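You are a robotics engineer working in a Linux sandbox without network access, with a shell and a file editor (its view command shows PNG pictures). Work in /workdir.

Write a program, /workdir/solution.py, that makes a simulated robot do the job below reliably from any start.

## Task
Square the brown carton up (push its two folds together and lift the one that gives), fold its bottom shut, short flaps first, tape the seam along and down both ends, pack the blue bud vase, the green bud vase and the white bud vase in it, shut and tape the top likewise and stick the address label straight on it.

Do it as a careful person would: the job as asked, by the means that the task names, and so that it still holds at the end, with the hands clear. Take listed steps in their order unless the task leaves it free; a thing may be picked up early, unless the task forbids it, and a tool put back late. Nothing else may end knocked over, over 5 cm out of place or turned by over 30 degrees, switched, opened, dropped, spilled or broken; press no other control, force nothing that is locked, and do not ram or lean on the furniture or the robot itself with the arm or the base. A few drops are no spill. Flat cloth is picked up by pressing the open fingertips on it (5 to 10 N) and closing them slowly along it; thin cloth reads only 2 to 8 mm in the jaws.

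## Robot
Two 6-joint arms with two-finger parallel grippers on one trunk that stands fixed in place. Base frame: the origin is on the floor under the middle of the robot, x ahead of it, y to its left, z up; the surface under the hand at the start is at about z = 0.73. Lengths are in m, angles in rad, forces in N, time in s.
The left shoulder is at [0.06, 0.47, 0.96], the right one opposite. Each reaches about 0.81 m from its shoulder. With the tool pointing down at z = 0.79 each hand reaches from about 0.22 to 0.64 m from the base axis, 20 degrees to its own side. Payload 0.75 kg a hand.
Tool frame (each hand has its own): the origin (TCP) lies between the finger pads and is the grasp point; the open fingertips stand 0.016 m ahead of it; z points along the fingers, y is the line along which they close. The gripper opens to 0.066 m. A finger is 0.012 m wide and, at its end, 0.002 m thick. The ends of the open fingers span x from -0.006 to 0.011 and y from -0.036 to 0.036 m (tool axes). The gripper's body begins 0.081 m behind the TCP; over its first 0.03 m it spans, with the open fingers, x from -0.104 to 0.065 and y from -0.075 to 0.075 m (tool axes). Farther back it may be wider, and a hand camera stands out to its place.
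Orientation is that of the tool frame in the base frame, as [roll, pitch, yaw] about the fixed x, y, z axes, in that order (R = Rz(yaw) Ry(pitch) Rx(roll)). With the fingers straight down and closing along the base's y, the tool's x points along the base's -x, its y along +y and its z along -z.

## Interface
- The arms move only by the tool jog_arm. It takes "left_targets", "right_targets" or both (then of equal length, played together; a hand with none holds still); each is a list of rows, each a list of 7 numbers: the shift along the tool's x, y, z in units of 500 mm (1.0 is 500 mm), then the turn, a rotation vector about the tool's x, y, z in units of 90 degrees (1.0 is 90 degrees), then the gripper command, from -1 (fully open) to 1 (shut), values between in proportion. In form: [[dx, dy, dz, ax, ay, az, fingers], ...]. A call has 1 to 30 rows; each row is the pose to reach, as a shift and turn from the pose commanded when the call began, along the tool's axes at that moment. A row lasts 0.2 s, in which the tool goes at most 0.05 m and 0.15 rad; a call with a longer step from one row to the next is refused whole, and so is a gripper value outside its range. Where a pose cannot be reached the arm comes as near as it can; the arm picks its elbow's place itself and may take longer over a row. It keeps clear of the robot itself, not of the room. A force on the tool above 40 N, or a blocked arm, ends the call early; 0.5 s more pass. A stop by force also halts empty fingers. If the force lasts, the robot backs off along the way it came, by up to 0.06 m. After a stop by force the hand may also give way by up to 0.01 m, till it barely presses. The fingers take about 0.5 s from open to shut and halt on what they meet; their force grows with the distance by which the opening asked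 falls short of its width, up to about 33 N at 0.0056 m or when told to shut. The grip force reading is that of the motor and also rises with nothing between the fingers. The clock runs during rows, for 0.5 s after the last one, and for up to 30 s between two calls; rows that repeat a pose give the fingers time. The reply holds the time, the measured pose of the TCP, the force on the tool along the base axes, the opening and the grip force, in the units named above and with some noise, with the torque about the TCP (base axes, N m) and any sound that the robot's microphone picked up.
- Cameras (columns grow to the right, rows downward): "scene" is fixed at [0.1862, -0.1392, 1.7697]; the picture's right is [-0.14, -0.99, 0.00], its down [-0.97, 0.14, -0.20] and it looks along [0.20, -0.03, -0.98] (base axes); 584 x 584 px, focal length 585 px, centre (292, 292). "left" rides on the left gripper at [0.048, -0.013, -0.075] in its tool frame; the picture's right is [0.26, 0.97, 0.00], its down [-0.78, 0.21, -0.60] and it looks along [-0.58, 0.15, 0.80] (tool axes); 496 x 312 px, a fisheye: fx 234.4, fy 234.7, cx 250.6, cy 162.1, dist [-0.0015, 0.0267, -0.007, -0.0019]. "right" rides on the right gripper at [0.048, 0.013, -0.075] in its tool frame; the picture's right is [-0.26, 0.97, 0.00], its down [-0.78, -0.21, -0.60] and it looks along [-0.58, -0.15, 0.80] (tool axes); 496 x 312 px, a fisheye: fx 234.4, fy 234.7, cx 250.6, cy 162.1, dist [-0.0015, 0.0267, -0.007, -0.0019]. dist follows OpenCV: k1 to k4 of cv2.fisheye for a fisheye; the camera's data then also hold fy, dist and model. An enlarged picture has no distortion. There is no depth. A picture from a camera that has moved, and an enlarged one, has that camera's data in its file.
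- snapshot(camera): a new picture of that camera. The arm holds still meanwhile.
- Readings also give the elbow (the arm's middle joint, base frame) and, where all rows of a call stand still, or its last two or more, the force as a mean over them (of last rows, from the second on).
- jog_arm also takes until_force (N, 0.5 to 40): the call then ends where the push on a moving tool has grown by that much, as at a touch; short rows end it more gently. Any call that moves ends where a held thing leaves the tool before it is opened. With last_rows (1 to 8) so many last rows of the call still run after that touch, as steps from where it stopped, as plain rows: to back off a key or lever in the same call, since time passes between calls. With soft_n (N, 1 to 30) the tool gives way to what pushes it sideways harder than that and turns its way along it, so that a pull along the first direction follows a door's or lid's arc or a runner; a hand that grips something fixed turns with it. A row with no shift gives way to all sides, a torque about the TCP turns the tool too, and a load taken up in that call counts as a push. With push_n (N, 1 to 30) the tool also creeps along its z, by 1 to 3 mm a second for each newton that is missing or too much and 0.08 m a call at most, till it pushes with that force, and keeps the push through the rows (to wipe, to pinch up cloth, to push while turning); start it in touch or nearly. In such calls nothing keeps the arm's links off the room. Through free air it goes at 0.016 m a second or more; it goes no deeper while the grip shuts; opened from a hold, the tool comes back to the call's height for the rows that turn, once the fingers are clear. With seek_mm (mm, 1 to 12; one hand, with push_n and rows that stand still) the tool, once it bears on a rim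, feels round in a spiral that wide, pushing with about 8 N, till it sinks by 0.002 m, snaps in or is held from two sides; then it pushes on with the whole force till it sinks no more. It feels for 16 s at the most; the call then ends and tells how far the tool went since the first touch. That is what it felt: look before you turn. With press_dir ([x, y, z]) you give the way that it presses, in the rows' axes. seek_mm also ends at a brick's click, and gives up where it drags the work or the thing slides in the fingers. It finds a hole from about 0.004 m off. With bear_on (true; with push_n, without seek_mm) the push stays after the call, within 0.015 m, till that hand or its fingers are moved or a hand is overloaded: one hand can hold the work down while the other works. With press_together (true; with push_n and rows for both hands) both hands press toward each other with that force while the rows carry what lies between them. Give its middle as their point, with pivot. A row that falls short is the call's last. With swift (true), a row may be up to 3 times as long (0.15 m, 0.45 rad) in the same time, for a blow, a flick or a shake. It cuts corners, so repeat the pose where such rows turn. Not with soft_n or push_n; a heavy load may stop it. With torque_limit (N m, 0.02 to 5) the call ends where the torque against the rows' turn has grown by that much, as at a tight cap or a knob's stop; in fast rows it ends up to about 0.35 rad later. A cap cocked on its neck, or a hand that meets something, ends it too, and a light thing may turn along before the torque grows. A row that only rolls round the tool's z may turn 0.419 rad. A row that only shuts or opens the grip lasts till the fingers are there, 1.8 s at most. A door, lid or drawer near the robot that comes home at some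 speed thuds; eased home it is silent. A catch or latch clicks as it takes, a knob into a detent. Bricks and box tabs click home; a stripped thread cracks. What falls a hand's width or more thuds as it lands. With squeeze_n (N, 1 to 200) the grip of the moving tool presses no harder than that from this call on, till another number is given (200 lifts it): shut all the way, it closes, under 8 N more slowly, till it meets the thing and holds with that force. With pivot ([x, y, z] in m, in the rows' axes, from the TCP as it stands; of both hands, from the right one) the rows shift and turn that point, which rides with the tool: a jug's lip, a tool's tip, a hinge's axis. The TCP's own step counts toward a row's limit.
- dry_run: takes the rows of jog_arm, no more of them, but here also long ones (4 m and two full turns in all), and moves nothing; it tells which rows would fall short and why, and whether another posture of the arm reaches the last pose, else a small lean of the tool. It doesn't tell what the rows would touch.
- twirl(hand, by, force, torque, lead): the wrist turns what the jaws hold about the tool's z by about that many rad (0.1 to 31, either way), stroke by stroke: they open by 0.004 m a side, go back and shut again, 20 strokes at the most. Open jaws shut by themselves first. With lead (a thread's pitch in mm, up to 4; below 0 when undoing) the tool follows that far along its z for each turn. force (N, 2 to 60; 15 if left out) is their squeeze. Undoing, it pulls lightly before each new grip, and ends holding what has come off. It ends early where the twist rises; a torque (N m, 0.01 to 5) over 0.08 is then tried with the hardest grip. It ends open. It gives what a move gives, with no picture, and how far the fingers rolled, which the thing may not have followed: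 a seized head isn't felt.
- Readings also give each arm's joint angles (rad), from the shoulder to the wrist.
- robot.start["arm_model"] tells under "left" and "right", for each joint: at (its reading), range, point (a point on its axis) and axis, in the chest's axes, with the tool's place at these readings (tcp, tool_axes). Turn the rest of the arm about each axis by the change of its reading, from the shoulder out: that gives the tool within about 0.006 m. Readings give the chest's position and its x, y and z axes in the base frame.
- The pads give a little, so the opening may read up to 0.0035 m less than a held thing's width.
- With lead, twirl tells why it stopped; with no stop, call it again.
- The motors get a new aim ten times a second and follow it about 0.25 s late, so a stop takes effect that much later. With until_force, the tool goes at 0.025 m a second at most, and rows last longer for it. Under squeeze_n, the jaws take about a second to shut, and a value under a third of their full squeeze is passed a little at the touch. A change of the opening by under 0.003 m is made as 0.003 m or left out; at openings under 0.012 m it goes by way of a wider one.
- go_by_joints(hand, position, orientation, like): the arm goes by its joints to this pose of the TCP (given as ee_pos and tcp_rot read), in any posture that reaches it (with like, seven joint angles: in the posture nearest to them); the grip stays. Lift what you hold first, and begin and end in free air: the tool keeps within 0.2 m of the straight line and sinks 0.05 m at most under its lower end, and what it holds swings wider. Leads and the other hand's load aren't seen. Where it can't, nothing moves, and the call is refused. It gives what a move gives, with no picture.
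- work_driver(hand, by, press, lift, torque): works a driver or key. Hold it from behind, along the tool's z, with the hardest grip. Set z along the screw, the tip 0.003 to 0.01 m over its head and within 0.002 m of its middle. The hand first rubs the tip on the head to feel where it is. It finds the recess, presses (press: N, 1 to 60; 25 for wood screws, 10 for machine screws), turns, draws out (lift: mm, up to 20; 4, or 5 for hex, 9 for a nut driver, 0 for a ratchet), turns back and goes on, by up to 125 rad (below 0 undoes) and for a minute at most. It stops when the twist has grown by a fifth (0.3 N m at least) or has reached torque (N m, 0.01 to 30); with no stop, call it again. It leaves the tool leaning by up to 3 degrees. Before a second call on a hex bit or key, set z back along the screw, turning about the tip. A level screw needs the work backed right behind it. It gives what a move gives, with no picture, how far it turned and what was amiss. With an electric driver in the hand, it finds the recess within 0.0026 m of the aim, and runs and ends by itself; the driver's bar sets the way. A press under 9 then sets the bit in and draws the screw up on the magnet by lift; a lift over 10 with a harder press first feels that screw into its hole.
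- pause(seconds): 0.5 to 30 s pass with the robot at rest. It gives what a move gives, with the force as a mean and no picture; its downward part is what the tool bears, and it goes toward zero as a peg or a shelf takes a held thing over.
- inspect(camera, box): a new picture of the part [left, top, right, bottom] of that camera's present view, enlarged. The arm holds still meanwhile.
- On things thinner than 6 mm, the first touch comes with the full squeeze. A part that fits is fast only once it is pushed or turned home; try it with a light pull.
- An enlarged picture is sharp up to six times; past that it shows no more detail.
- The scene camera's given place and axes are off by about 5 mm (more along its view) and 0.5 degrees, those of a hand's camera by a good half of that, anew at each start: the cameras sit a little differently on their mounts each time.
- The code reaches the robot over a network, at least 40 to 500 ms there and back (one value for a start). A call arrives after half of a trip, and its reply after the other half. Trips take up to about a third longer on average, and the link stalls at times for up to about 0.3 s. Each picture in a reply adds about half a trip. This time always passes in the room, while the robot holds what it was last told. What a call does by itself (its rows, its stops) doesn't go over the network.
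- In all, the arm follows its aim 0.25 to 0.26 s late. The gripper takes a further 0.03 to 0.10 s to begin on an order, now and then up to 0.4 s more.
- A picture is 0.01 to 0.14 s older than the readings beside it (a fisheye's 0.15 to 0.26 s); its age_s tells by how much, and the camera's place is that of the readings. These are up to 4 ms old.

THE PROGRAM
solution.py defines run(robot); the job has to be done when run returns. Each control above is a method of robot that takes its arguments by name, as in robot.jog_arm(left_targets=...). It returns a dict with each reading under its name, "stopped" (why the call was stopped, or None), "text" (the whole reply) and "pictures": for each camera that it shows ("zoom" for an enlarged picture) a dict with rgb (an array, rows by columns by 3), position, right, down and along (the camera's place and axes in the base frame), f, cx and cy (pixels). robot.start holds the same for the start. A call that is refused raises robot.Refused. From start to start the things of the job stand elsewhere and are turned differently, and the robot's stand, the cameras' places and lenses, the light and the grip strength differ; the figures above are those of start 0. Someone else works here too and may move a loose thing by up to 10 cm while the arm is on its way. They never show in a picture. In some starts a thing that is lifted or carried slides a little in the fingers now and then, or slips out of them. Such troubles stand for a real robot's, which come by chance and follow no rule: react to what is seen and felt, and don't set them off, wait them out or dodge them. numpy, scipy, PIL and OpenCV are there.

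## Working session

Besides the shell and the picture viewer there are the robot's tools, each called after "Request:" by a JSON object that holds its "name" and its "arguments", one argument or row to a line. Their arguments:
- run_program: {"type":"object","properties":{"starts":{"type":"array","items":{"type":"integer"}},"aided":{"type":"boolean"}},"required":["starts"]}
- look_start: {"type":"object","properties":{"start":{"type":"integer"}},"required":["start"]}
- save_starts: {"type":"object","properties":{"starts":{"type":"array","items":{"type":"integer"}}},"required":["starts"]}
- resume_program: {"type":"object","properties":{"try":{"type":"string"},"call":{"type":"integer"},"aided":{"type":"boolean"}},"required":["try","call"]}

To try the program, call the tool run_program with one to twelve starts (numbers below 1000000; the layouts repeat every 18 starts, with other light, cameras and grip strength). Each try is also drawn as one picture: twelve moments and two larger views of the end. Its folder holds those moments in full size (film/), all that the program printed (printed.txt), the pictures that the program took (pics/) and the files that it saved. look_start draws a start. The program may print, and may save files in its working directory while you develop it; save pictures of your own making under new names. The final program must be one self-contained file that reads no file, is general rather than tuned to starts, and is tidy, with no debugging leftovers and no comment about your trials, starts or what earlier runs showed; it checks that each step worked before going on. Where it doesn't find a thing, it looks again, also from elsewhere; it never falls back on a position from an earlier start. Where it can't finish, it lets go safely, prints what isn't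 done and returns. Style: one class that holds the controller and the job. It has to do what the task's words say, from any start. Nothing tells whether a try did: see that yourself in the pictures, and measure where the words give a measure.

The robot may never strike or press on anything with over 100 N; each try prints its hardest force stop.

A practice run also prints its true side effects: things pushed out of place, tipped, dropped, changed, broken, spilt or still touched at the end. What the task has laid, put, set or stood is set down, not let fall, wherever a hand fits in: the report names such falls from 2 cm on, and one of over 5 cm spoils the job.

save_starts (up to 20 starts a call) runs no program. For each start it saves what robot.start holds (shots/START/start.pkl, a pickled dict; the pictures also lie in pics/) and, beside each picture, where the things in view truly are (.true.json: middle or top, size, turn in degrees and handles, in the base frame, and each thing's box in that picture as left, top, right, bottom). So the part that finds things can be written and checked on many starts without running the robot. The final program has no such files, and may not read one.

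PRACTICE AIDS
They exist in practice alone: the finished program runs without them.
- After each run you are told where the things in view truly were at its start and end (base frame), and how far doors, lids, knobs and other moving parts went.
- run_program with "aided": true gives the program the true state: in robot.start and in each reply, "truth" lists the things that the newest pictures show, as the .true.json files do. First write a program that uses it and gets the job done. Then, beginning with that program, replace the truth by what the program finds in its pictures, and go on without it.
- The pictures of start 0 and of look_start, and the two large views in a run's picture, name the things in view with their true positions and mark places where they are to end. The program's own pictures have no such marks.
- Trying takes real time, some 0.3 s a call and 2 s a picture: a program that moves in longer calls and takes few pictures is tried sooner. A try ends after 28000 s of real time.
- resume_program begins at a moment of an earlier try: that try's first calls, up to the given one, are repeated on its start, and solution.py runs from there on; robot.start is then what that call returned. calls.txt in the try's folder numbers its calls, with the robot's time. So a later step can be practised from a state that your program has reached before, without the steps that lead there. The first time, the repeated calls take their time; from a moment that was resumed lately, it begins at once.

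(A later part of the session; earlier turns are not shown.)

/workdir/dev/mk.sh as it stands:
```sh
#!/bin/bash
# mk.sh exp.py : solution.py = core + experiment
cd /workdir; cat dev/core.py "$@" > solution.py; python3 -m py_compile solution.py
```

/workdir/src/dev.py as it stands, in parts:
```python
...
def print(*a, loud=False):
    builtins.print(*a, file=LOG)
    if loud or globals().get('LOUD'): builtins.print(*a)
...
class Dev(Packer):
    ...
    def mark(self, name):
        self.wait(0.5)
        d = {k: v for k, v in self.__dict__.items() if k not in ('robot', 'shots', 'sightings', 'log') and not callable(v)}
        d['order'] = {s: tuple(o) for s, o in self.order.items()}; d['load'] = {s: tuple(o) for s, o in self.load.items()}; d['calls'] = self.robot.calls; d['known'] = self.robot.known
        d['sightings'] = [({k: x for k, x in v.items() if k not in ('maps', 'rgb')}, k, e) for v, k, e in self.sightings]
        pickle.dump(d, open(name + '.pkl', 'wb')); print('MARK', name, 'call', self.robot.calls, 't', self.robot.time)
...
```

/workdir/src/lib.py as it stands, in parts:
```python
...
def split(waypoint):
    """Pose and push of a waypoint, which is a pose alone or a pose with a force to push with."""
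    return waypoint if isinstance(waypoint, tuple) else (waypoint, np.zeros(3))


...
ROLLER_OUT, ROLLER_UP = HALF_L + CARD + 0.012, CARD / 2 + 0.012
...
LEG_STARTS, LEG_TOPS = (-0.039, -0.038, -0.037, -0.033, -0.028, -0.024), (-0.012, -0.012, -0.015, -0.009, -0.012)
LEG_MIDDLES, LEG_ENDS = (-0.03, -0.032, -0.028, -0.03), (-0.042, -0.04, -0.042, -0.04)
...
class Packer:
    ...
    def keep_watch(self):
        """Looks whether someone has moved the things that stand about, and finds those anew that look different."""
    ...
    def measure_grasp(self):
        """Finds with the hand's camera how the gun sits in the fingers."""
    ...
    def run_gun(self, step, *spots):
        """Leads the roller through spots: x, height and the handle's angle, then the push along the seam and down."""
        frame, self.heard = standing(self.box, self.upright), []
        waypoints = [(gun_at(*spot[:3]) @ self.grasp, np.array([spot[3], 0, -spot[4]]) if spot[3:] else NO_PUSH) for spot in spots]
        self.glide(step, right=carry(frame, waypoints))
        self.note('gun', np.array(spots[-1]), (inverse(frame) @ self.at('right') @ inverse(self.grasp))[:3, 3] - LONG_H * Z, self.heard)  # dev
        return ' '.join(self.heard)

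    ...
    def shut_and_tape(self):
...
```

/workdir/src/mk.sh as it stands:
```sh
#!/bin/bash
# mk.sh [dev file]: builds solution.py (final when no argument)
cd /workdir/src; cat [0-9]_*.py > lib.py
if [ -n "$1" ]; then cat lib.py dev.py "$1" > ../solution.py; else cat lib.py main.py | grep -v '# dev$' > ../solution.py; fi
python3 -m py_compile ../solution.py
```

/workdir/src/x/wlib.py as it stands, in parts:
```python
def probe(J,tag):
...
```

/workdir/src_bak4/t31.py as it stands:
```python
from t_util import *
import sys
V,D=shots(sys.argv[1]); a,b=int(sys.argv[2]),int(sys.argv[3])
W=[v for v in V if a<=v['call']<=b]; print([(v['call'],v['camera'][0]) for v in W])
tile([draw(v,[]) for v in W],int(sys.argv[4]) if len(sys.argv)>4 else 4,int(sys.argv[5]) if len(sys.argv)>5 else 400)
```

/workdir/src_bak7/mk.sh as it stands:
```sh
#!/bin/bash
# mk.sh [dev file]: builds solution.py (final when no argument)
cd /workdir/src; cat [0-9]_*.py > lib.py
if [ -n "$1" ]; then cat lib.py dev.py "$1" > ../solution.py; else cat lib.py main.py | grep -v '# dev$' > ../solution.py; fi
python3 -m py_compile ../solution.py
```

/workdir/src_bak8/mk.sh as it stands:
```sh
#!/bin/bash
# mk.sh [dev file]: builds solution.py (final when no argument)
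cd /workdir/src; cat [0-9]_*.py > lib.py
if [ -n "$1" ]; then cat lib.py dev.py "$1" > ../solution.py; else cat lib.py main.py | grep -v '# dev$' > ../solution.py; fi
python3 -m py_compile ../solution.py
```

View /workdir/runs/129_start4044/film.png

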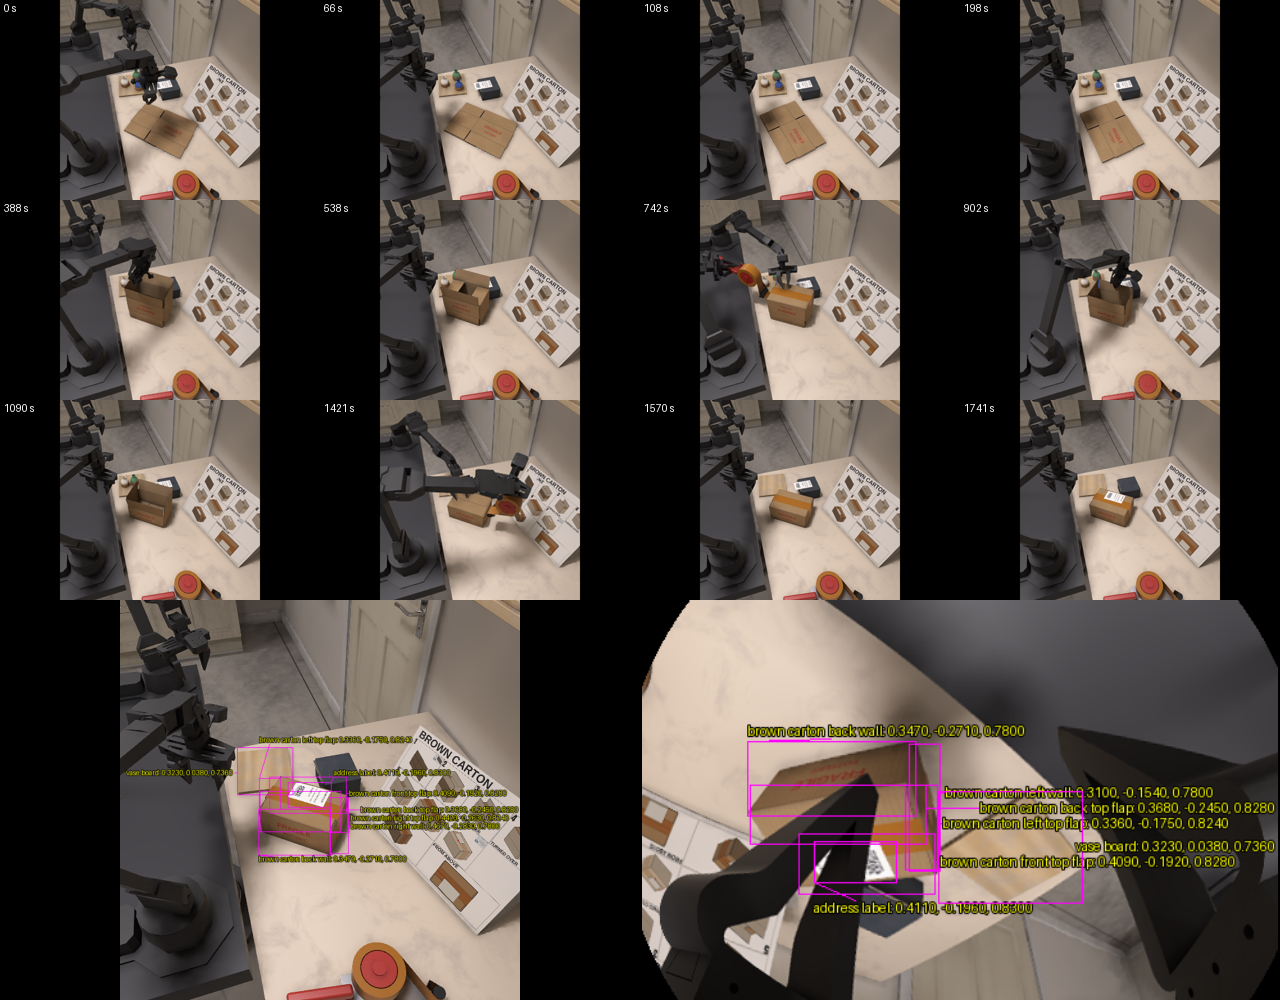

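```bash
cd /workdir; sed -n '/STEP 12 /,/STEP 13/p' runs/129_start4044/log.txt | grep -v "slip\|^  *still" | awk '!/^   gun \[/ || /rip|snap|\[ *-?0.14 /' | cut -c1-170 | sed -n '8,80p'
```

```text
   gun near [5.217 1.992 0.718] 0.9508196721311475 58
   handle 0.0218 24.3
   gun [ -0.14   0.   115.  ] [-0.137  0.001  0.001] []
   gun [ -0.14   -0.039 120.   ] [-0.138 -0.    -0.04 ] []
   gun [ -0.14   -0.039 120.   ] [-0.136  0.    -0.038] ['heard: rip']
   gun [ -0.14   -0.012 124.   ] [-0.138 -0.001 -0.011] []
   gun [ -0.14   -0.012 124.   ] [-0.136  0.    -0.01 ] ['heard: rip']
   gun [-0.09   0.013 85.     0.     6.   ] [-0.089 -0.001  0.012] ['heard: rip']
   gun [-0.05   0.012 85.     0.     6.   ] [-0.049  0.     0.012] ['heard: rip, rip']
   gun [-0.01   0.013 85.     0.     6.   ] [-0.007  0.001  0.012] ['heard: rip']
  aside l [ 0.392 -0.162  0.834] e[2 0 1] F[  8 -10  14] r [ 0.413 -0.216  1.023] e[-3  2  1] F[ 6  3 -1]
   gun [ 0.023  0.012 82.     2.     3.   ] [0.026 0.001 0.012] ['heard: rip']
   gun [ 0.057  0.012 69.     0.     6.   ] [0.056 0.    0.012] ['heard: rip']
   gun [ 0.09   0.013 57.     0.     6.   ] [ 0.087 -0.001  0.013] ['heard: rip']
  in l [ 0.371 -0.183  0.835] e[-3 -3  2] F[ 0 -2 20] r [ 0.198 -0.042  0.988] e[1 1 2] F[  3 -10  -4]
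   gun [ 0.14  -0.012 23.   ] [ 0.137  0.    -0.008] []
   gun [ 0.14  -0.012 23.   ] [ 0.136 -0.001 -0.007] ['heard: rip']
   gun [ 0.14 -0.03 25.  ] [ 0.136  0.    -0.027] []
   gun [ 0.14 -0.03 25.  ] [ 0.135  0.001 -0.024] []
   gun [ 0.14  -0.032 25.   ] [ 0.138  0.001 -0.027] []
   gun [ 0.14  -0.032 25.   ] [ 0.135  0.002 -0.026] []
   gun [ 0.14  -0.028 25.   ] [ 0.138  0.001 -0.023] []
   gun [ 0.14  -0.028 25.   ] [ 0.136 -0.001 -0.023] []
   gun [ 0.14 -0.03 25.  ] [ 0.136 -0.    -0.028] []
   gun [ 0.14 -0.03 25.  ] [ 0.137  0.    -0.026] []
   gun [ 0.14  -0.042 28.   ] [ 0.137 -0.    -0.039] []
   gun [ 0.14  -0.042 28.   ] [ 0.135  0.002 -0.038] []
   gun [ 0.14 -0.04 28.  ] [ 0.137  0.    -0.037] []
   gun [ 0.14 -0.04 28.  ] [ 0.134  0.001 -0.037] []
   gun [ 0.14  -0.042 28.   ] [ 0.137  0.    -0.039] []
   gun [ 0.14  -0.042 28.   ] [ 0.135 -0.001 -0.036] []
   gun [ 0.14 -0.04 28.  ] [ 0.137 -0.    -0.036] []
   gun [ 0.14 -0.04 28.  ] [ 0.137  0.002 -0.038] []
   >> 1025 ['heard: snap']
   gun [ 0.19   0.036 45.   ] [ 0.19  -0.001  0.039] ['heard: snap']
  ended l [ 0.369 -0.183  0.834] e[-4 -2  1] F[-1 -1 20] r [ 0.172 -0.016  1.014] e[-1  0  2] F[  1  -1 -12]
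  laid l [ 0.451 -0.084  0.919] e[1 2 6] F[ 7 -6 -3] r [ 0.35  -0.675  0.738] e[ 5 -4  7] F[-8  8 22]
   >> 1037 ['stopped in row 1 (right hand): the force on the tool passed its limit at 49 N (the readings are from after the stop); the commanded pose is now the me']
    leg left #####........############### (4mm + 2mm each)
    leg left ############################ (4mm + 2mm each)
    leg right ##########..###.#######.###. (4mm + 2mm each)
 [1567] after:  
MARK m13 call 1061 t 1568.5
STEP 13 sticking the label on
```

```bash
cd /workdir/src; cat t31.py; python3 t31.py 129_start4044 1040 1060 2 640; sed -n '/STEP 12 /,/STEP 13/p' ../runs/129_start4044/log.txt | grep "slip" | tail -14 | cut -c1-120
```

```text
from t_util import *
import sys
V,D=light(sys.argv[1]); a,b=int(sys.argv[2]),int(sys.argv[3])
cams=sys.argv[6] if len(sys.argv)>6 else 'lrsz'
W=[v for v in V if a<=v['call']<=b and v['camera'][0] in cams]; print([(v['call'],v['camera'][0]) for v in W])
tile([draw(v,[]) for v in W],int(sys.argv[4]) if len(sys.argv)>4 else 4,int(sys.argv[5]) if len(sys.argv)>5 else 400)
[(1044, 's'), (1048, 'l'), (1051, 'l'), (1057, 'r'), (1060, 's')]
   slip [0.583 0.267 0.049] [ 0.23   0.57  -1.567] 0.926829268292683
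   slip [0.551 0.109 0.34 ] [ 0.205  0.387 -1.183] 0.8780487804878049
   slip [ 0.134 -0.443  0.366] [-0.349 -0.777  2.342] 1.0
   slip [0.104 0.057 0.126] [ 0.088 -0.186 -0.247] 1.0
   slip [-0.083 -0.798 -1.065] [-0.366 -0.929  2.595] 0.972972972972973
   slip [ 0.394  0.218 -1.33 ] [-0.084  0.438  3.197] 0.9354838709677419
   slip [-0.763 -0.026 -0.948] [-0.378 -1.286  3.402] 0.7857142857142857
   slip [-0.58   0.623 -2.251] [0.213 0.539 2.454] 0.9166666666666666
   slip [ 0.21  -0.212 -0.723] [-0.28  -0.732  1.054] 1.0
   slip [ 0.217  0.3   -0.893] [0.175 0.415 0.623] 1.0
   slip [ 0.059 -0.099 -0.209] [-0.057 -0.395 -0.195] 1.0
   slip [-0.416 -0.223 -0.26 ] [-0.15  -0.465 -0.249] 1.0
   slip [-0.438  0.035 -0.256] [-0.091  0.224  1.045] 1.0
   slip [ 1.597 -0.459  2.453] [-0.144  1.409 -2.666] 0.9583333333333334
```

View /workdir/view/a.png

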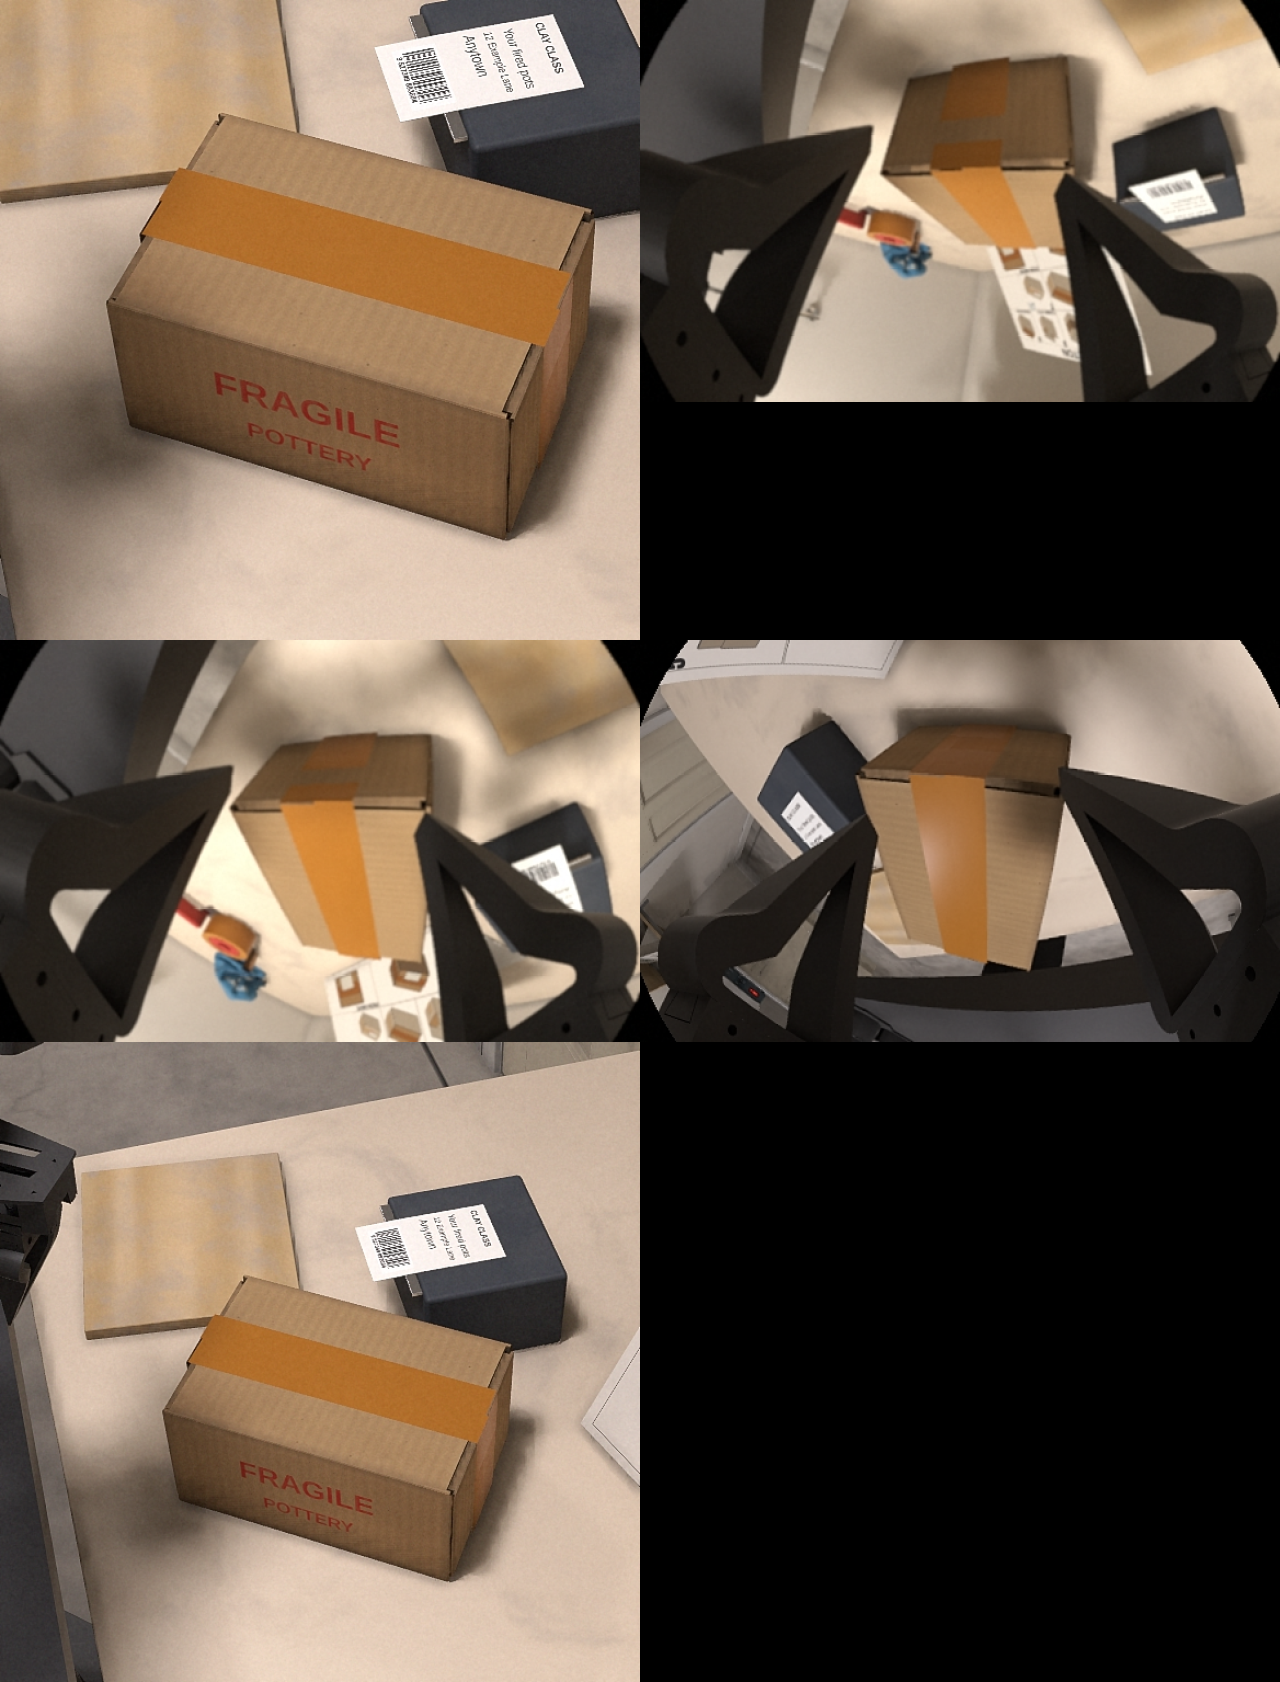

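```bash
cd /workdir/src; cat > t48.py <<'EOF'
import sys,re,glob
import numpy as np
def nums(l): return [float(x) for x in re.findall(r'-?\d+\.?\d*(?:e-?\d+)?',l)]
for d in sorted(sum((glob.glob('/workdir/runs/%s_start*'%r) for r in sys.argv[1:]),[])):
    out=None; k=0
    for l in open(d+'/log.txt',errors='ignore'):
        if l.startswith('STEP'): step=int(l.split()[1])
        if l.startswith('   handle'): out='%s %s g%.0f'%(d[-4:],'B' if step==5 else 'T',nums(l)[1]); k=0; pend=False
        if out and re.match(r'   gun \[ *0.14 ',l):
            k+=1; n=nums(l)
            if k%2==1: z0=n[5]
            else: out+=' %d/%d%s'%(round(-n[1]*1000),round(-z0*1000),'R'*l.count('rip') or '-'); pend=True
        elif out and l.startswith('   slip') and pend: out+='(%.0f)'%nums(l)[5]; pend=False
        if out and l.startswith('    leg left'): s=l.split()[2]; out+=' L%d'%(2+2*len(s.split('..')[0]))
        if out and (l.startswith('    leg right') or l.startswith('TROUBLE')): print(out); out=None
EOF
python3 t48.py 118 123 129
```

```text
4012 B g25 12/11R(2) 30/30-(2) 27/24-(2) 24/19-(2) 30/29-(1) 27/25-(0) 24/23-(0) 42/42-(-0) 40/38R(-0) L50
4013 B g33 12/10R(1) 30/29R(1) 42/40R(0) L54
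4013 T g33 12/10R(1) 30/26R(1) 42/39R(1) L58
4014 B g27 12/9R(2) 30/27R(1) 42/39R(1) L58
4015 B g33 12/12R(0) 30/26R(0) 42/38R(1) L58
4015 T g33 12/12R(1) 30/26R(1) 42/39R(1) L58
4016 B g32 12/9R(0) 30/27R(0) 42/38R(1) L58
4016 T g33 12/9R(1) 30/30R(1) 42/39R(1) L58
4017 B g33 12/6R(1) 30/26R(1) 42/38R(1) L58
4017 T g33 12/9R(1) 30/24R(1) 42/38R(1) L58
4018 B g33 12/10R(1) 30/25R(0) 42/38R(0) L58
4018 T g33 12/10R(1) 30/27R(1) 42/40R(1) L58
4019 B g33 12/9R(1) 30/31R(1) 42/42R(1) L58
4020 B g33 12/8R(2) 30/28R(1) 42/37R(1) L54
4020 T g33 12/9R(3) 30/22-(1) 27/22-(0) 24/19-(0) 30/28-(0) 27/24-(1) 24/25-(1) 42/42R(-0) L58
4021 B g33 12/9R(1) 30/27R(0) 42/38R(1) L58
4021 T g33 12/10R(1) 30/27R(1) 42/41R(1) L58
4022 B g33 12/6R(1) 30/23R(1) 42/35R(0) L54
4022 T g33 12/8R(4) 30/26-(2) 27/23-(2) 24/23-(1) 30/26-(1) 27/26-(0) 24/21-(0) 42/38R(0) L58
4023 B g26 12/10R(2) 30/26R(1) 42/38R(1) L54
4023 T g25 12/10R(3) 30/28R(2) 42/39R(1) L58
4024 B g32 12/7R(2) 30/24R(2) 42/39R(0)
4024 T g33 12/8R(2) 30/27R(2) 42/40-(1) 40/39R(0) L58
4026 B g33 12/9R(1) 30/24R(1) 42/38R(1) L58
4027 B g29 12/8R(1) 30/24R(1) 42/39R(0) L58
4027 T g29 12/9R(3) 30/26R(3) 42/39R(3) L58
4028 B g32 12/8R(1) 30/27R(1) 42/40R(0) L58
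4028 T g33 12/9R(1) 30/26R(0) 42/39R(1) L58
4029 B g33 12/8R(1) 30/24R(1) 42/39R(0) L58
4029 T g33 12/8R(1) 30/29R(1) 42/42R(1) L58
4042 B g31 12/11R(1) 30/27R(1) 42/40R(0) L58
4042 T g31 12/9R(1) 30/28R(1) 42/39R(1) L58
4043 B g33 12/10R(1) 30/28R(1) 42/37R(1) L58
4043 T g33 12/10R(2) 30/27R(2) 42/40R(1) L58
4044 B g24 12/9R(4) 30/25-(2) 32/28-(1) 28/23-(1) 30/25-(1) 42/38-(0) 40/37R(-0) L58
4044 T g24 12/8R(3) 30/27-(3) 32/27-(3) 28/23-(2) 30/28-(1) 42/39-(1) 40/37-(-0) 42/39-(-0) 40/36-(1) L12 L58
4045 B g33 12/8-(4) 12/9R(0) 30/28R(0) 42/42R(0) L58
4045 T g33 12/9R(1) 30/26R(1) 42/40R(1) L58
4046 B g33 12/9R(1) 30/26R(1) 42/40-(5) 40/38R(1) L58
4046 T g33 12/9R(1) 30/27R(2) 42/38R(1) L58
4047 B g33 12/10R(1) 30/27R(1) 42/39R(0) L58
4047 T g33 12/8R(1) 30/26R(1) 42/40R(1) L58
```

```bash
cd /workdir/src; cat x/wlib.py; grep MARK ../runs/129_start4044/log.txt | tr '\n' ' '; ls x | tr '\n' ' '
```

```text
def probe(J,tag):
    J.zoom(standing(J.box,J.upright)[:3,3]+0.08*Z,0.3)
    B=true_box(J.robot.things); F=standing(J.box,J.upright)
    G0=J.at('right')@inverse(J.grasp); G=true_gun(J.robot.things,G0)
    Bs=B@pose(0*Z,spin(0,np.pi*(B[2,2]<0))); Bs=Bs@pose(0*Z,spin(2,np.pi*(Bs[:3,0]@F[:3,0]<0)))
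    D=inverse(F)@Bs; r=J.robot.last
    print(' ',tag,'box',np.round(D[:3,3]*1000,1),np.round(rotation_vector(D[:3,:3])/DEG,1),'roller',np.round((apply(inverse(Bs),G[:3,3])-LONG_H*Z)*1000,1),'slip',np.round(rotation_vector((inverse(G0)@G)[:3,:3])/DEG,1),'op %.4f %.0f'%(J.opening['right'],r['right_grasp_force']),
      'L',np.round(apply(inverse(F),tip_of(J.at('left')))*1000)[:2],J.heard)
MARK m0 call 1 t 1.1 MARK m1 call 69 t 84.5 MARK m2 call 178 t 291.3 MARK m3 call 204 t 326.6 MARK m4 call 265 t 404.1 MARK m5 call 334 t 536.6 MARK m6 call 522 t 809.6 MARK m7 call 603 t 921.1 MARK m8 call 650 t 981.2 MARK m9 call 705 t 1054.3 MARK m10 call 800 t 1165.8 MARK m11 call 848 t 1225.1 MARK m12 call 906 t 1344.8 MARK m13 call 1061 t 1568.5 MARK m14 call 1156 t 1711.4 all.py flaps.py l1.py l2.py label.py leaf.py llib.py open.py pack.py q1.py short.py square.py survey.py tape.py tape2.py top.py turn1.py w1.py w10.py w11.py w12.py w13.py w2.py w3.py w4.py w5.py w6.py w7.py w8.py w9.py wlib.py 
```

```bash
cd /workdir/src; cat x/wlib.py - > x/w14.py <<'EOF'
STATE='129_start4044/m12'
class Stop(Exception): pass
def experiment(J):
    def end_tape():
        J.mark('in'); probe(J,'in')
        def dab(degrees,heights):
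            for k,height in enumerate(heights):
                clear=(ROLLER_OUT+0.024,height,degrees); J.run_gun(0.012,clear); probe(J,'clear')
                pressed=(ROLLER_OUT-min(0.004+0.003*k,0.014),height,degrees,-4.5,0)
                heard=J.run_gun(0.045,pressed,pressed); probe(J,'pressed %s'%height); heard+=J.run_gun(0.045,clear); J.measure_grasp()
                if 'rip' in heard: return
        dab(23,LEG_TOPS); dab(25,LEG_MIDDLES); dab(28,LEG_ENDS)
        raise Stop
    J.end_tape=end_tape
    try: J.keep_watch(); J.shut_and_tape()
    except Stop: pass
EOF
./mk.sh x/w14.py
```

```text
(no output)
```

Request:
{"name": "resume_program", "arguments": {
  "try": "129_start4044",
  "call": 906,
  "aided": true
}}

```text
start 4044: the program ran to its end; ended at 1493 s after 105 calls; force stops 0; side effects: parcel front top is still touched; parcel gun is still touched; picture: runs/130_start4044/film.png
truly, at the start (base frame, m): brown carton middle [0.361, -0.284, 0.732], turned -46.0 degrees; bud vase middle [0.359, -0.016, 0.777], turned -98.0 degrees; brown carton inside top [0.331, -0.313, 0.798], turned -46.0 degrees; bud vase middle [0.364, 0.08, 0.777], turned -98.0 degrees; bud vase middle [0.28, 0.039, 0.777], turned -98.0 degrees; address label middle [0.491, -0.092, 0.805], turned -92.0 degrees; vase board middle [0.323, 0.038, 0.736], turned 82.0 degrees; brown carton left bottom flap middle [0.281, -0.312, 0.738], turned to 0.0 degrees (shut 90.0, open 0.0); brown carton front bottom flap middle [0.303, -0.34, 0.732], turned to 0.1 degrees (shut 90.0, open 0.0); brown carton left wall middle [0.337, -0.258, 0.738], turned to 2.0 degrees (shut 90.0, open 0.0); brown carton back bottom flap middle [0.392, -0.434,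 0.74], turned to 0.0 degrees (shut 90.0, open 0.0); brown carton back wall middle [0.451, -0.378, 0.74], turned to 178.0 degrees (shut 90.0, open 0.0); brown carton left top flap middle [0.393, -0.205, 0.738], turned to 0.0 degrees (shut 90.0, open 0.0); brown carton front top flap middle [0.42, -0.228, 0.732], turned to 0.0 degrees (shut 90.0, open 0.0); brown carton back top flap middle [0.51, -0.321, 0.74], turned to -0.2 degrees (shut 90.0, open 0.0); label feeder middle [0.523, -0.093, 0.767], turned -92.0 degrees
truly, at the end (base frame, m): brown carton middle [0.418, -0.167, 0.78], turned -38.0 degrees; address label middle [0.491, -0.092, 0.805], turned -92.0 degrees; brown carton front top flap middle [0.398, -0.193, 0.828], turned to 90.4 degrees (shut 90.0, open 0.0); brown carton left top flap middle [0.324, -0.177, 0.824], turned to 90.0 degrees (shut 90.0, open 0.0); brown carton back top flap middle [0.358, -0.247, 0.828], turned to 90.1 degrees (shut 90.0, open 0.0); red tape gun middle [0.188, -0.073, 0.896], turned -44.0 degrees; brown carton left wall middle [0.298, -0.157, 0.78], turned to 88.9 degrees (shut 90.0, open 0.0); brown carton right top flap middle [0.431, -0.263, 0.824], turned to 90.0 degrees (shut 90.0, open 0.0); brown carton back wall middle [0.337, -0.273, 0.78], turned to 91.1 degrees (shut 90.0, open 0.0); brown carton right wall middle [0.458, -0.283, 0.78], turned to 88.9 degrees (shut 90.0, open 0.0); label feeder middle [0.523, -0.093, 0.767], turned -92.0 degrees; vase board middle [0.323, 0.038, 0.736], turned 82.0 degrees; leaflet middle [0.712, -0.415, 0.863], turned -74.0 degrees
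truly, parts that move: brown carton left bottom flap turns from 90 (shut) to 0 (open) degrees: 0 at the start, 0 to 140 on the way, 89.7 at the end; brown carton front bottom flap turns from 90 (shut) to 0 (open) degrees: 0.1 at the start, -17.3 to 90.5 on the way, 90 at the end; brown carton left wall turns from 90 (shut) to 0 (open) degrees: 2 at the start, 2 to 135 on the way, 88.9 at the end; brown carton back bottom flap turns from 90 (shut) to 0 (open) degrees: 0 at the start, -32 to 90.5 on the way, 90 at the end; brown carton back wall turns from 90 (shut) to 0 (open) degrees: 178 at the start, 45 to 178 on the way, 91.1 at the end; brown carton left top flap turns from 90 (shut) to 0 (open) degrees: 0 at the start, 0 to 139 on the way, 90 at the end; brown carton front top flap turns from 90 (shut) to 0 (open) degrees: 0 at the start, -23 to 90.4 on the way, 90.4 at the end; brown carton back top flap turns from 90 (shut) to 0 (open) degrees: -0.2 at the start, -23.5 to 90.4 on the way, 90.1 at the end
end 1492.3 calls 1011 real 114 step 12 MB 166
```

```bash
cd /workdir; sed -n '/MARK in/,$p' runs/130_start4044/log.txt | grep -v "^   gun \[" | cut -c1-190
```

```text
MARK in call 989 t 1477.5
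  in box [3.1 1.7 0.2] [-0.1 -0.1 -0. ] roller [135.9  -1.5  17.9] slip [0.5 0.3 0.3] op 0.0218 24 L [ 30. -23.] []
  clear box [3.1 1.7 0.2] [-0.1 -0.1 -0. ] roller [136.6   1.5  -9.1] slip [-0.3  0.3  0.5] op 0.0218 24 L [ 30. -23.] []
  pressed -0.012 box [2.4 1.7 0.2] [-0.  -0.1  0.1] roller [117.2   5.  -18.4] slip [ 1.5 -1.5 -3.1] op 0.0225 24 L [ 31. -22.] ['heard: rip']
   slip [ 0.957 -0.482 -1.704] [-0.383 -0.225  3.853] 0.9743589743589743
  clear box [2.4 1.7 0.2] [-0.  -0.1  0.1] roller [137.3   7.1 -28.7] slip [-0.5 -2.1 -0. ] op 0.0225 24 L [ 31. -22.] []
  pressed -0.03 box [2.  1.5 0.2] [-0.1 -0.1  0. ] roller [116.9  14.2 -37.2] slip [ 3.4 -5.  -3.2] op 0.0233 24 L [ 31. -22.] ['heard: rip']
   slip [ 0.402  0.239 -1.447] [-0.126  1.426  4.452] 0.9666666666666667
  clear box [2.  1.5 0.2] [-0.1 -0.1  0. ] roller [138.9  10.3 -38.9] slip [ 0.1 -3.6 -0.1] op 0.0233 24 L [ 31. -22.] []
  pressed -0.042 box [0.9 1.6 0.2] [-0.  -0.1  0.3] roller [117.5  11.2 -46.9] slip [ 2.3 -4.9 -2.3] op 0.0241 24 L [ 31. -21.] ['heard: rip']
   slip [-0.336 -0.076 -0.803] [-0.308 -0.155  2.887] 0.92
end 1492.3 calls 1011 real 114 step 12 MB 166
```

```bash
cd /workdir/src; cat t_util.py | sed -n 1,40p; sed -n 1,223p 3_vision.py
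```

```text
import sys,pickle,time,glob,json
sys.path.insert(0,'/workdir/dev')
from lay import things
sys.path.insert(0,'/workdir/src')
from lib import *
np.set_printoptions(precision=3,suppress=True,linewidth=200)
def prep(p,white=None):
    p=dict(p); 
    for k in('position','right','down','along'): p[k]=np.array(p[k])
    p['maps']=tint_maps(p['rgb'],table_colour(p) if white is None else white); return p
def draw(view,solids_list,crop=None):
    im=np.ascontiguousarray(view['rgb'][:,:,::-1])
    for solids in solids_list:
        for u in outline(view,solids,0.008)[1]: cv2.circle(im,(int(u[0]),int(u[1])),1,(255,0,255),-1)
    return im
def tile(ims,cols,w,out='/workdir/view/a.png'):
    ims=[cv2.resize(i,(w,int(w*i.shape[0]/i.shape[1])),interpolation=cv2.INTER_AREA) for i in ims]; rows=[]
    for k in range(0,len(ims),cols):
        r=ims[k:k+cols]; h=max(i.shape[0] for i in r); row=np.zeros((h,w*cols,3),np.uint8)
        for j,i in enumerate(r): row[:i.shape[0],j*w:(j+1)*w]=i
        rows.append(row)
    cv2.imwrite(out,np.vstack(rows))
STARTS=list(range(18))+list(range(1001,1021))
def shots(run):
    D=pickle.load(open(f'/workdir/runs/{run}/shots.pkl','rb')); out=[]
    for v in D['shots']:
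        v=dict(v); v['maps']=tint_maps(v['rgb'],v['white']); v['raw']=v; out.append(corrected(v,D['errors']))
    return out,D
def state(path): return pickle.load(open(f'/workdir/runs/{path}.pkl','rb'))
def obst(d,without=()): return [b for n,bs in d['blocks'].items() if n not in without for b in bs]
def light(run):
    D=pickle.load(open(f'/workdir/runs/{run}/shots.pkl','rb'))
    if not D['shots']:
        with open(f'/workdir/runs/{run}/shots.stream','rb') as f:
            while f.peek(1): D['shots'].append(pickle.load(f))
    return [corrected(v,D['errors']) for v in D['shots']],D
def mapped(v): return dict(v,maps=tint_maps(v['rgb'],v['white']))
# ---------------------------------------------------------------- pictures

def project(view, points):
    d = points - view['position']
    x, y, z = d @ view['right'], d @ view['down'], d @ view['along']
    if view.get('model') == 'fisheye':
        r = np.hypot(x, y) + 1e-12
        angle = np.arctan2(r, z)
        scale = angle * np.polyval([*view['dist'][::-1], 1], np.minimum(angle, 1.3) ** 2) / r
    else:
        scale = 1 / np.maximum(z, 1e-3)
    return np.stack([view['cx'] + view['f'] * x * scale, view['cy'] + view.get('fy', view['f']) * y * scale], axis=-1)


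def moved(view, T):
    """The view with its camera carried along by the motion T."""
    axes = {name: T[:3, :3] @ view[name] for name in ('right', 'down', 'along')}
    return dict(view, position=apply(T, view['position']), **axes)


def sample(image, pixels):
    """Values of a one-channel image at these pixels; NaN outside it."""
    flat = np.asarray(pixels, np.float32).reshape(-1, 2) - 0.5
    padded = np.resize(flat, (len(flat) // 1000 + 1, 1000, 2))
    values = cv2.remap(image, padded, None, cv2.INTER_LINEAR, borderMode=cv2.BORDER_CONSTANT, borderValue=np.nan)
    return values.ravel()[:len(flat)].reshape(np.shape(pixels)[:-1])


def colours_at(view, points):
    pixels = project(view, points)
    return np.stack([sample(view['rgb'][..., k].astype(np.float32), pixels) for k in range(3)], axis=1) + 4


def table_colour(view):
    """The colour that the bare table has in a camera, scaled to a mean of one; None where it shows too little of it."""
    colours = colours_at(view, grid(np.linspace(0.3, 0.6, 30), np.linspace(-0.7, 0.15, 70), [TABLE]))
    colours = colours[np.isfinite(colours[:, 0]) & (colours.max(axis=1) < 255) & (colours.min(axis=1) > 60)]
    if len(colours) < 100:
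        return None
    colours = colours[colours[:, 2] > 0.85 * np.percentile(colours[:, 2], 95)]
    return np.median(colours / colours.mean(axis=1, keepdims=True), axis=0)


def tint_maps(rgb, white):
    """For each colour of the job, how much of it each pixel has, from 0 to 1; NaN on the dark grey robot."""
    image = (cv2.GaussianBlur(rgb.astype(np.float32), (0, 0), 0.7) + 4) / white.astype(np.float32)
    r, g, b = np.log(image).transpose(2, 0, 1)
    light = image.mean(axis=2) / np.percentile(image.mean(axis=2), 92)
    grey = (light < 0.45) & (r - b < 0.13) & (np.abs(g - r) < 0.25) & (b - g < 0.35)
    robot = cv2.dilate(cv2.morphologyEx(grey.astype(np.uint8), cv2.MORPH_OPEN, np.ones((3, 3))), np.ones((5, 5))) > 0
    maps = {'brown': (r - b) / 0.34, 'wood': (r - b) / 0.17, 'red': (r - g - 0.45) / 0.45, 'tape': (r - b - 0.5) / 0.35,
            'blue': (b - r - 0.15) / 0.5, 'green': np.minimum(g - r - 0.08, g - b + 0.15) / 0.25}
    maps = {name: np.where(robot & (name in ('brown', 'wood')), np.nan, np.clip(value, 0, 1)).astype(np.float32)
            for name, value in maps.items()}
    maps['wood'] -= np.clip((r - b - 0.24) / 0.08, 0, 1)
    plain = np.clip(1 - (np.abs(r - b + 0.1) - 0.12) / 0.22, 0, 1) * np.clip((0.25 - g + r) / 0.15, 0, 1)
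    maps['white'] = (plain * np.clip((light - 0.25) / 0.2, 0, 1)).astype(np.float32)
    maps['navy'] = (np.clip((b - r - 0.1) / 0.12, 0, 1) * np.clip((0.6 - light) / 0.2, 0, 1)).astype(np.float32)
    maps['paper'] = (plain * np.clip((light - 0.15) / 0.7, 0, 1)).astype(np.float32)
    return maps


def rim(view, solid):
    """Indices of a convex solid's corners along its outline in a view."""
    rays = solid - view['position']
    axis = unit(rays.mean(axis=0))
    across = unit(np.cross(axis, view['down']))
    plane = rays @ np.array([across, np.cross(axis, across)]).T / np.maximum(rays @ axis, 1e-3)[:, None]
    return cv2.convexHull((1000 * plane).astype(np.float32), returnPoints=False).ravel()


def outline(view, solids, spacing):
    """Spots on the joint outline of solids: weights on their corners, pixels and outward normals."""
    corners, first = np.vstack(solids), 0
    cover = np.zeros((2 * view['rgb'].shape[0], 2 * view['rgb'].shape[1]), np.uint8)
    weights, pixels, normals = [], [], []
    for solid in solids:
        ring = rim(view, solid) + first
        ends, first = np.roll(ring, -1), first + len(solid)
        lengths = norm(corners[ends] - corners[ring])
        counts = np.ceil(lengths / spacing).astype(int)
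        edge = np.repeat(np.arange(len(ring)), counts)
        part = np.concatenate([(np.arange(n) + 0.5) / n for n in counts])
        spots = np.zeros((len(edge), len(corners)))
        spots[np.arange(len(edge)), ring[edge]], spots[np.arange(len(edge)), ends[edge]] = 1 - part, part
        at = project(view, spots @ corners)
        tangent = unit(project(view, spots @ corners + 0.01 * (corners[ends] - corners[ring])[edge]) - at)
        normal = tangent[:, ::-1] * [1, -1]
        normal *= np.sign(np.sum((at - at.mean(axis=0)) * normal))
        hull = cv2.convexHull(np.clip(2 * np.vstack([at, project(view, corners[ring])]), -4e3, 4e3).astype(np.int32))
        cv2.fillConvexPoly(cover, hull, 1)
        long = lengths[edge] > min(0.005, lengths.max() / 2)
        weights, pixels, normals = weights + [spots[long]], pixels + [at[long]], normals + [normal[long]]
    weights, pixels, normals = np.vstack(weights), np.vstack(pixels), np.vstack(normals)
    cover = cover.astype(np.float32)
    bare = (sample(cover, 2 * (pixels + 1.5 * normals)) < 0.5) & (sample(cover, 2 * (pixels + 4 * normals)) < 0.5)
    return weights[bare], pixels[bare], normals[bare]


def find_edges(view, tint, solids, reach, spacing=0.008):
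    """Where the tint really ends, within reach (m) of each outline spot; also the share of spots in view that found it."""
    weights, pixels, normals = outline(view, solids, spacing)
    span = np.clip(reach * view['f'] / norm(np.vstack(solids).mean(axis=0) - view['position']), 2, 40)
    steps = np.arange(-span, span + 0.1, 0.25)
    line = pixels[:, None] + steps[None, :, None] * normals[:, None]
    image, side = view['maps'][tint], 1.5 * normals[:, None]
    drop = sample(image, line - side) - sample(image, line + side)
    seen = np.isfinite(drop[:, len(steps) // 2])
    drop = np.nan_to_num(drop)
    best = (drop * (1 - 0.4 * np.abs(steps) / span)).argmax(axis=1)
    near = drop * (np.abs(steps - steps[best][:, None]) <= 2)
    peak = np.maximum(near - 0.6 * near.max(axis=1, keepdims=True), 0) + 1e-9
    found = pixels + (peak @ steps / peak.sum(axis=1))[:, None] * normals
    good = seen & (near.max(axis=1) > 0.3)
    return {'weights': weights[good], 'pixels': found[good], 'normals': normals[good], 'seen': int(seen.sum())}


def edge_errors(view, corners, edges):
    """How far (mm) the outline lies from the edges found."""
    points = edges['weights'] @ corners
    pixels = np.sum((project(view, points) - edges['pixels']) * edges['normals'], axis=1)
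    return pixels * norm(points - view['position']) * 1000 / view['f']


def softened(errors):
    """Errors, given in units of a tolerance, so that those far beyond it count for little in a fit."""
    return np.sign(errors) * np.sqrt(np.log1p(errors ** 2))


def refine(views, tint, shape, guess, spread, reaches=(0.012, 0.006, 0.003)):
    """Fits a shape's numbers to its outline in the views. Gives them, the share of the outline that fits and its spots."""
    guess, spread = np.asarray(guess, float), np.asarray(spread, float)
    p = guess
    for reach in reaches:
        edges = [find_edges(view, tint, shape(p), reach) for view in views]

        def errors(numbers):
            corners = np.vstack(shape(numbers))
            return np.concatenate([edge_errors(view, corners, found) for view, found in zip(views, edges)])

        def misfit(numbers):
            return np.concatenate([250 * reach * softened(errors(numbers) / (250 * reach)), 3 * (numbers - guess) / spread])

        p = least_squares(misfit, p, x_scale=spread, max_nfev=12).x
    hits = int(np.sum(np.abs(errors(p)) < 2))
    return p, hits / max(1, sum(found['seen'] for found in edges)), hits


def seek(views, tint, shape, guess, reach, turns, cell=0.004):
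    """Tries a shape at every place within reach of a guess (x, y, yaw, ...) and every turn; gives the best and its score."""
    guess = np.asarray(guess, float)
    corners = np.vstack(shape(guess))
    height, band = corners[:, 2].mean(), max(3, round(0.02 / cell)) | 1
    half = int((1.5 * norm(corners[:, :2] - guess[:2]).max() + 0.03) / cell)
    slack = int(reach / cell)
    axis = np.arange(-half - slack, half + slack + 1) * cell
    plane = np.stack(np.broadcast_arrays(guess[0] + axis, guess[1] + axis[:, None], height), axis=-1)
    images = [np.nan_to_num(2 * sample(view['maps'][tint], project(view, plane)) - 1) for view in views]
    best = (-np.inf, guess)
    for turn in turns:
        p = guess + turn * (np.arange(len(guess)) == 2)
        score, solids = 0, shape(p)
        for view, image in zip(views, images):
            inside = np.zeros((2 * half + 1, 2 * half + 1), np.uint8)
            for solid in solids:
                rays = solid - view['position']
                hit = view['position'] + rays * ((height - view['position'][2]) / np.minimum(rays[:, 2:], -0.02))
                cv2.fillConvexPoly(inside, cv2.convexHull(np.round((hit[:, :2] - guess[:2]) / cell + half).astype(np.int32)), 1)
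            kernel = np.ones((band, band))
            core, around = inside.astype(np.float32), (cv2.dilate(inside, kernel) - inside).astype(np.float32)
            core -= 0.7 * cv2.erode(inside, kernel)
            score = score + cv2.matchTemplate(image, core / core.sum() - around / max(around.sum(), 1), cv2.TM_CCORR) / 2
        _, top, _, spot = cv2.minMaxLoc(score / len(views))
        if top > best[0]:
            p[:2] += (np.array(spot) - slack) * cell
            best = (top, p)
    return best[1], best[0]


def changed(before, after, blocks):
    """The share of the blocks' tops that looks different in two views."""
    square = grid(*[np.linspace(-0.7, 0.7, 6)] * 2, [1])
    points = np.vstack([apply(T, square * np.take(half, [0, -2, -1])) for T, half in blocks])
    return np.mean(norm(np.log(colours_at(before, points) / colours_at(after, points))) > 0.2)


def seen_mean(values):
    """Each row's mean over the values that were in view; NaN where under a third were."""
    seen = np.isfinite(values).sum(axis=1)
    return np.where(3 * seen >= values.shape[1], np.nansum(values, axis=1) / np.maximum(seen, 1), np.nan)


def seek_vase(views, colour, centre, reach, height, cell=0.003):
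    """Tries a vase at every place within reach: glaze must show above and the brown sleeve round it. Gives its foot or None."""
    axis = np.arange(-reach, reach + cell / 2, cell)
    feet = grid(centre[0] + axis, centre[1] + axis, [0])
    feet[:, 2] = height(feet)
    glaze = np.vstack([RING[::4] * 0.017 + 0.036 * Z, RING[2::4] * 0.01 + 0.044 * Z])
    scores = []
    for view in views:
        facing = RING[RING @ unit((view['position'] - centre) * [1, 1, 0]) > -0.2]
        sleeve = np.vstack([facing * 0.026 + 0.022 * Z, facing[::2] * 0.0265 + 0.012 * Z])
        inner, outer, brown = (seen_mean(sample(view['maps'][tint], project(view, feet[:, None] + spots)))
                               for tint, spots in ((colour, glaze), (colour, sleeve), ('brown', sleeve)))
        scores.append((inner - outer) * (0.3 + 0.7 * brown))
    scores = np.nansum(scores, axis=0) / np.maximum(np.isfinite(scores).sum(axis=0), min(2, len(views)))
    x, y, z = feet[scores.argmax()]
    spot, share, _ = refine(views, colour, lambda p: vase_shape([*p, z], colour), [x, y], [0.01, 0.01], (0.005, 0.003))
    return np.array([*spot, z]) if scores.max() > 0.55 and share > 0.2 else None


def vase_below(view, foot):
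    """A vase that a hand looks into from close above, by its round edges: throat, lip and sleeve. Gives its foot or None."""
    edges = ((0.005, 0.0605), (0.0085, 0.07), (0.0115, 0.07), (0.0255, 0.03))
    rings = [np.vstack([RING * (radius + side) + height * Z for radius, height in edges]) for side in (-0.0008, 0.0008)]
    for cell in (0.001, 0.0002):
        feet = foot + cell * grid(range(-18, 19), range(-18, 19), [0])
        inner, outer = (np.log(colours_at(view, np.vstack(feet[:, None] + ring))) for ring in rings)
        scores = np.nan_to_num(np.minimum(norm(inner - outer), 0.4)).reshape(len(feet), -1).mean(axis=1)
        foot = feet[scores.argmax()]
    return foot if scores.max() > 0.2 else None
```

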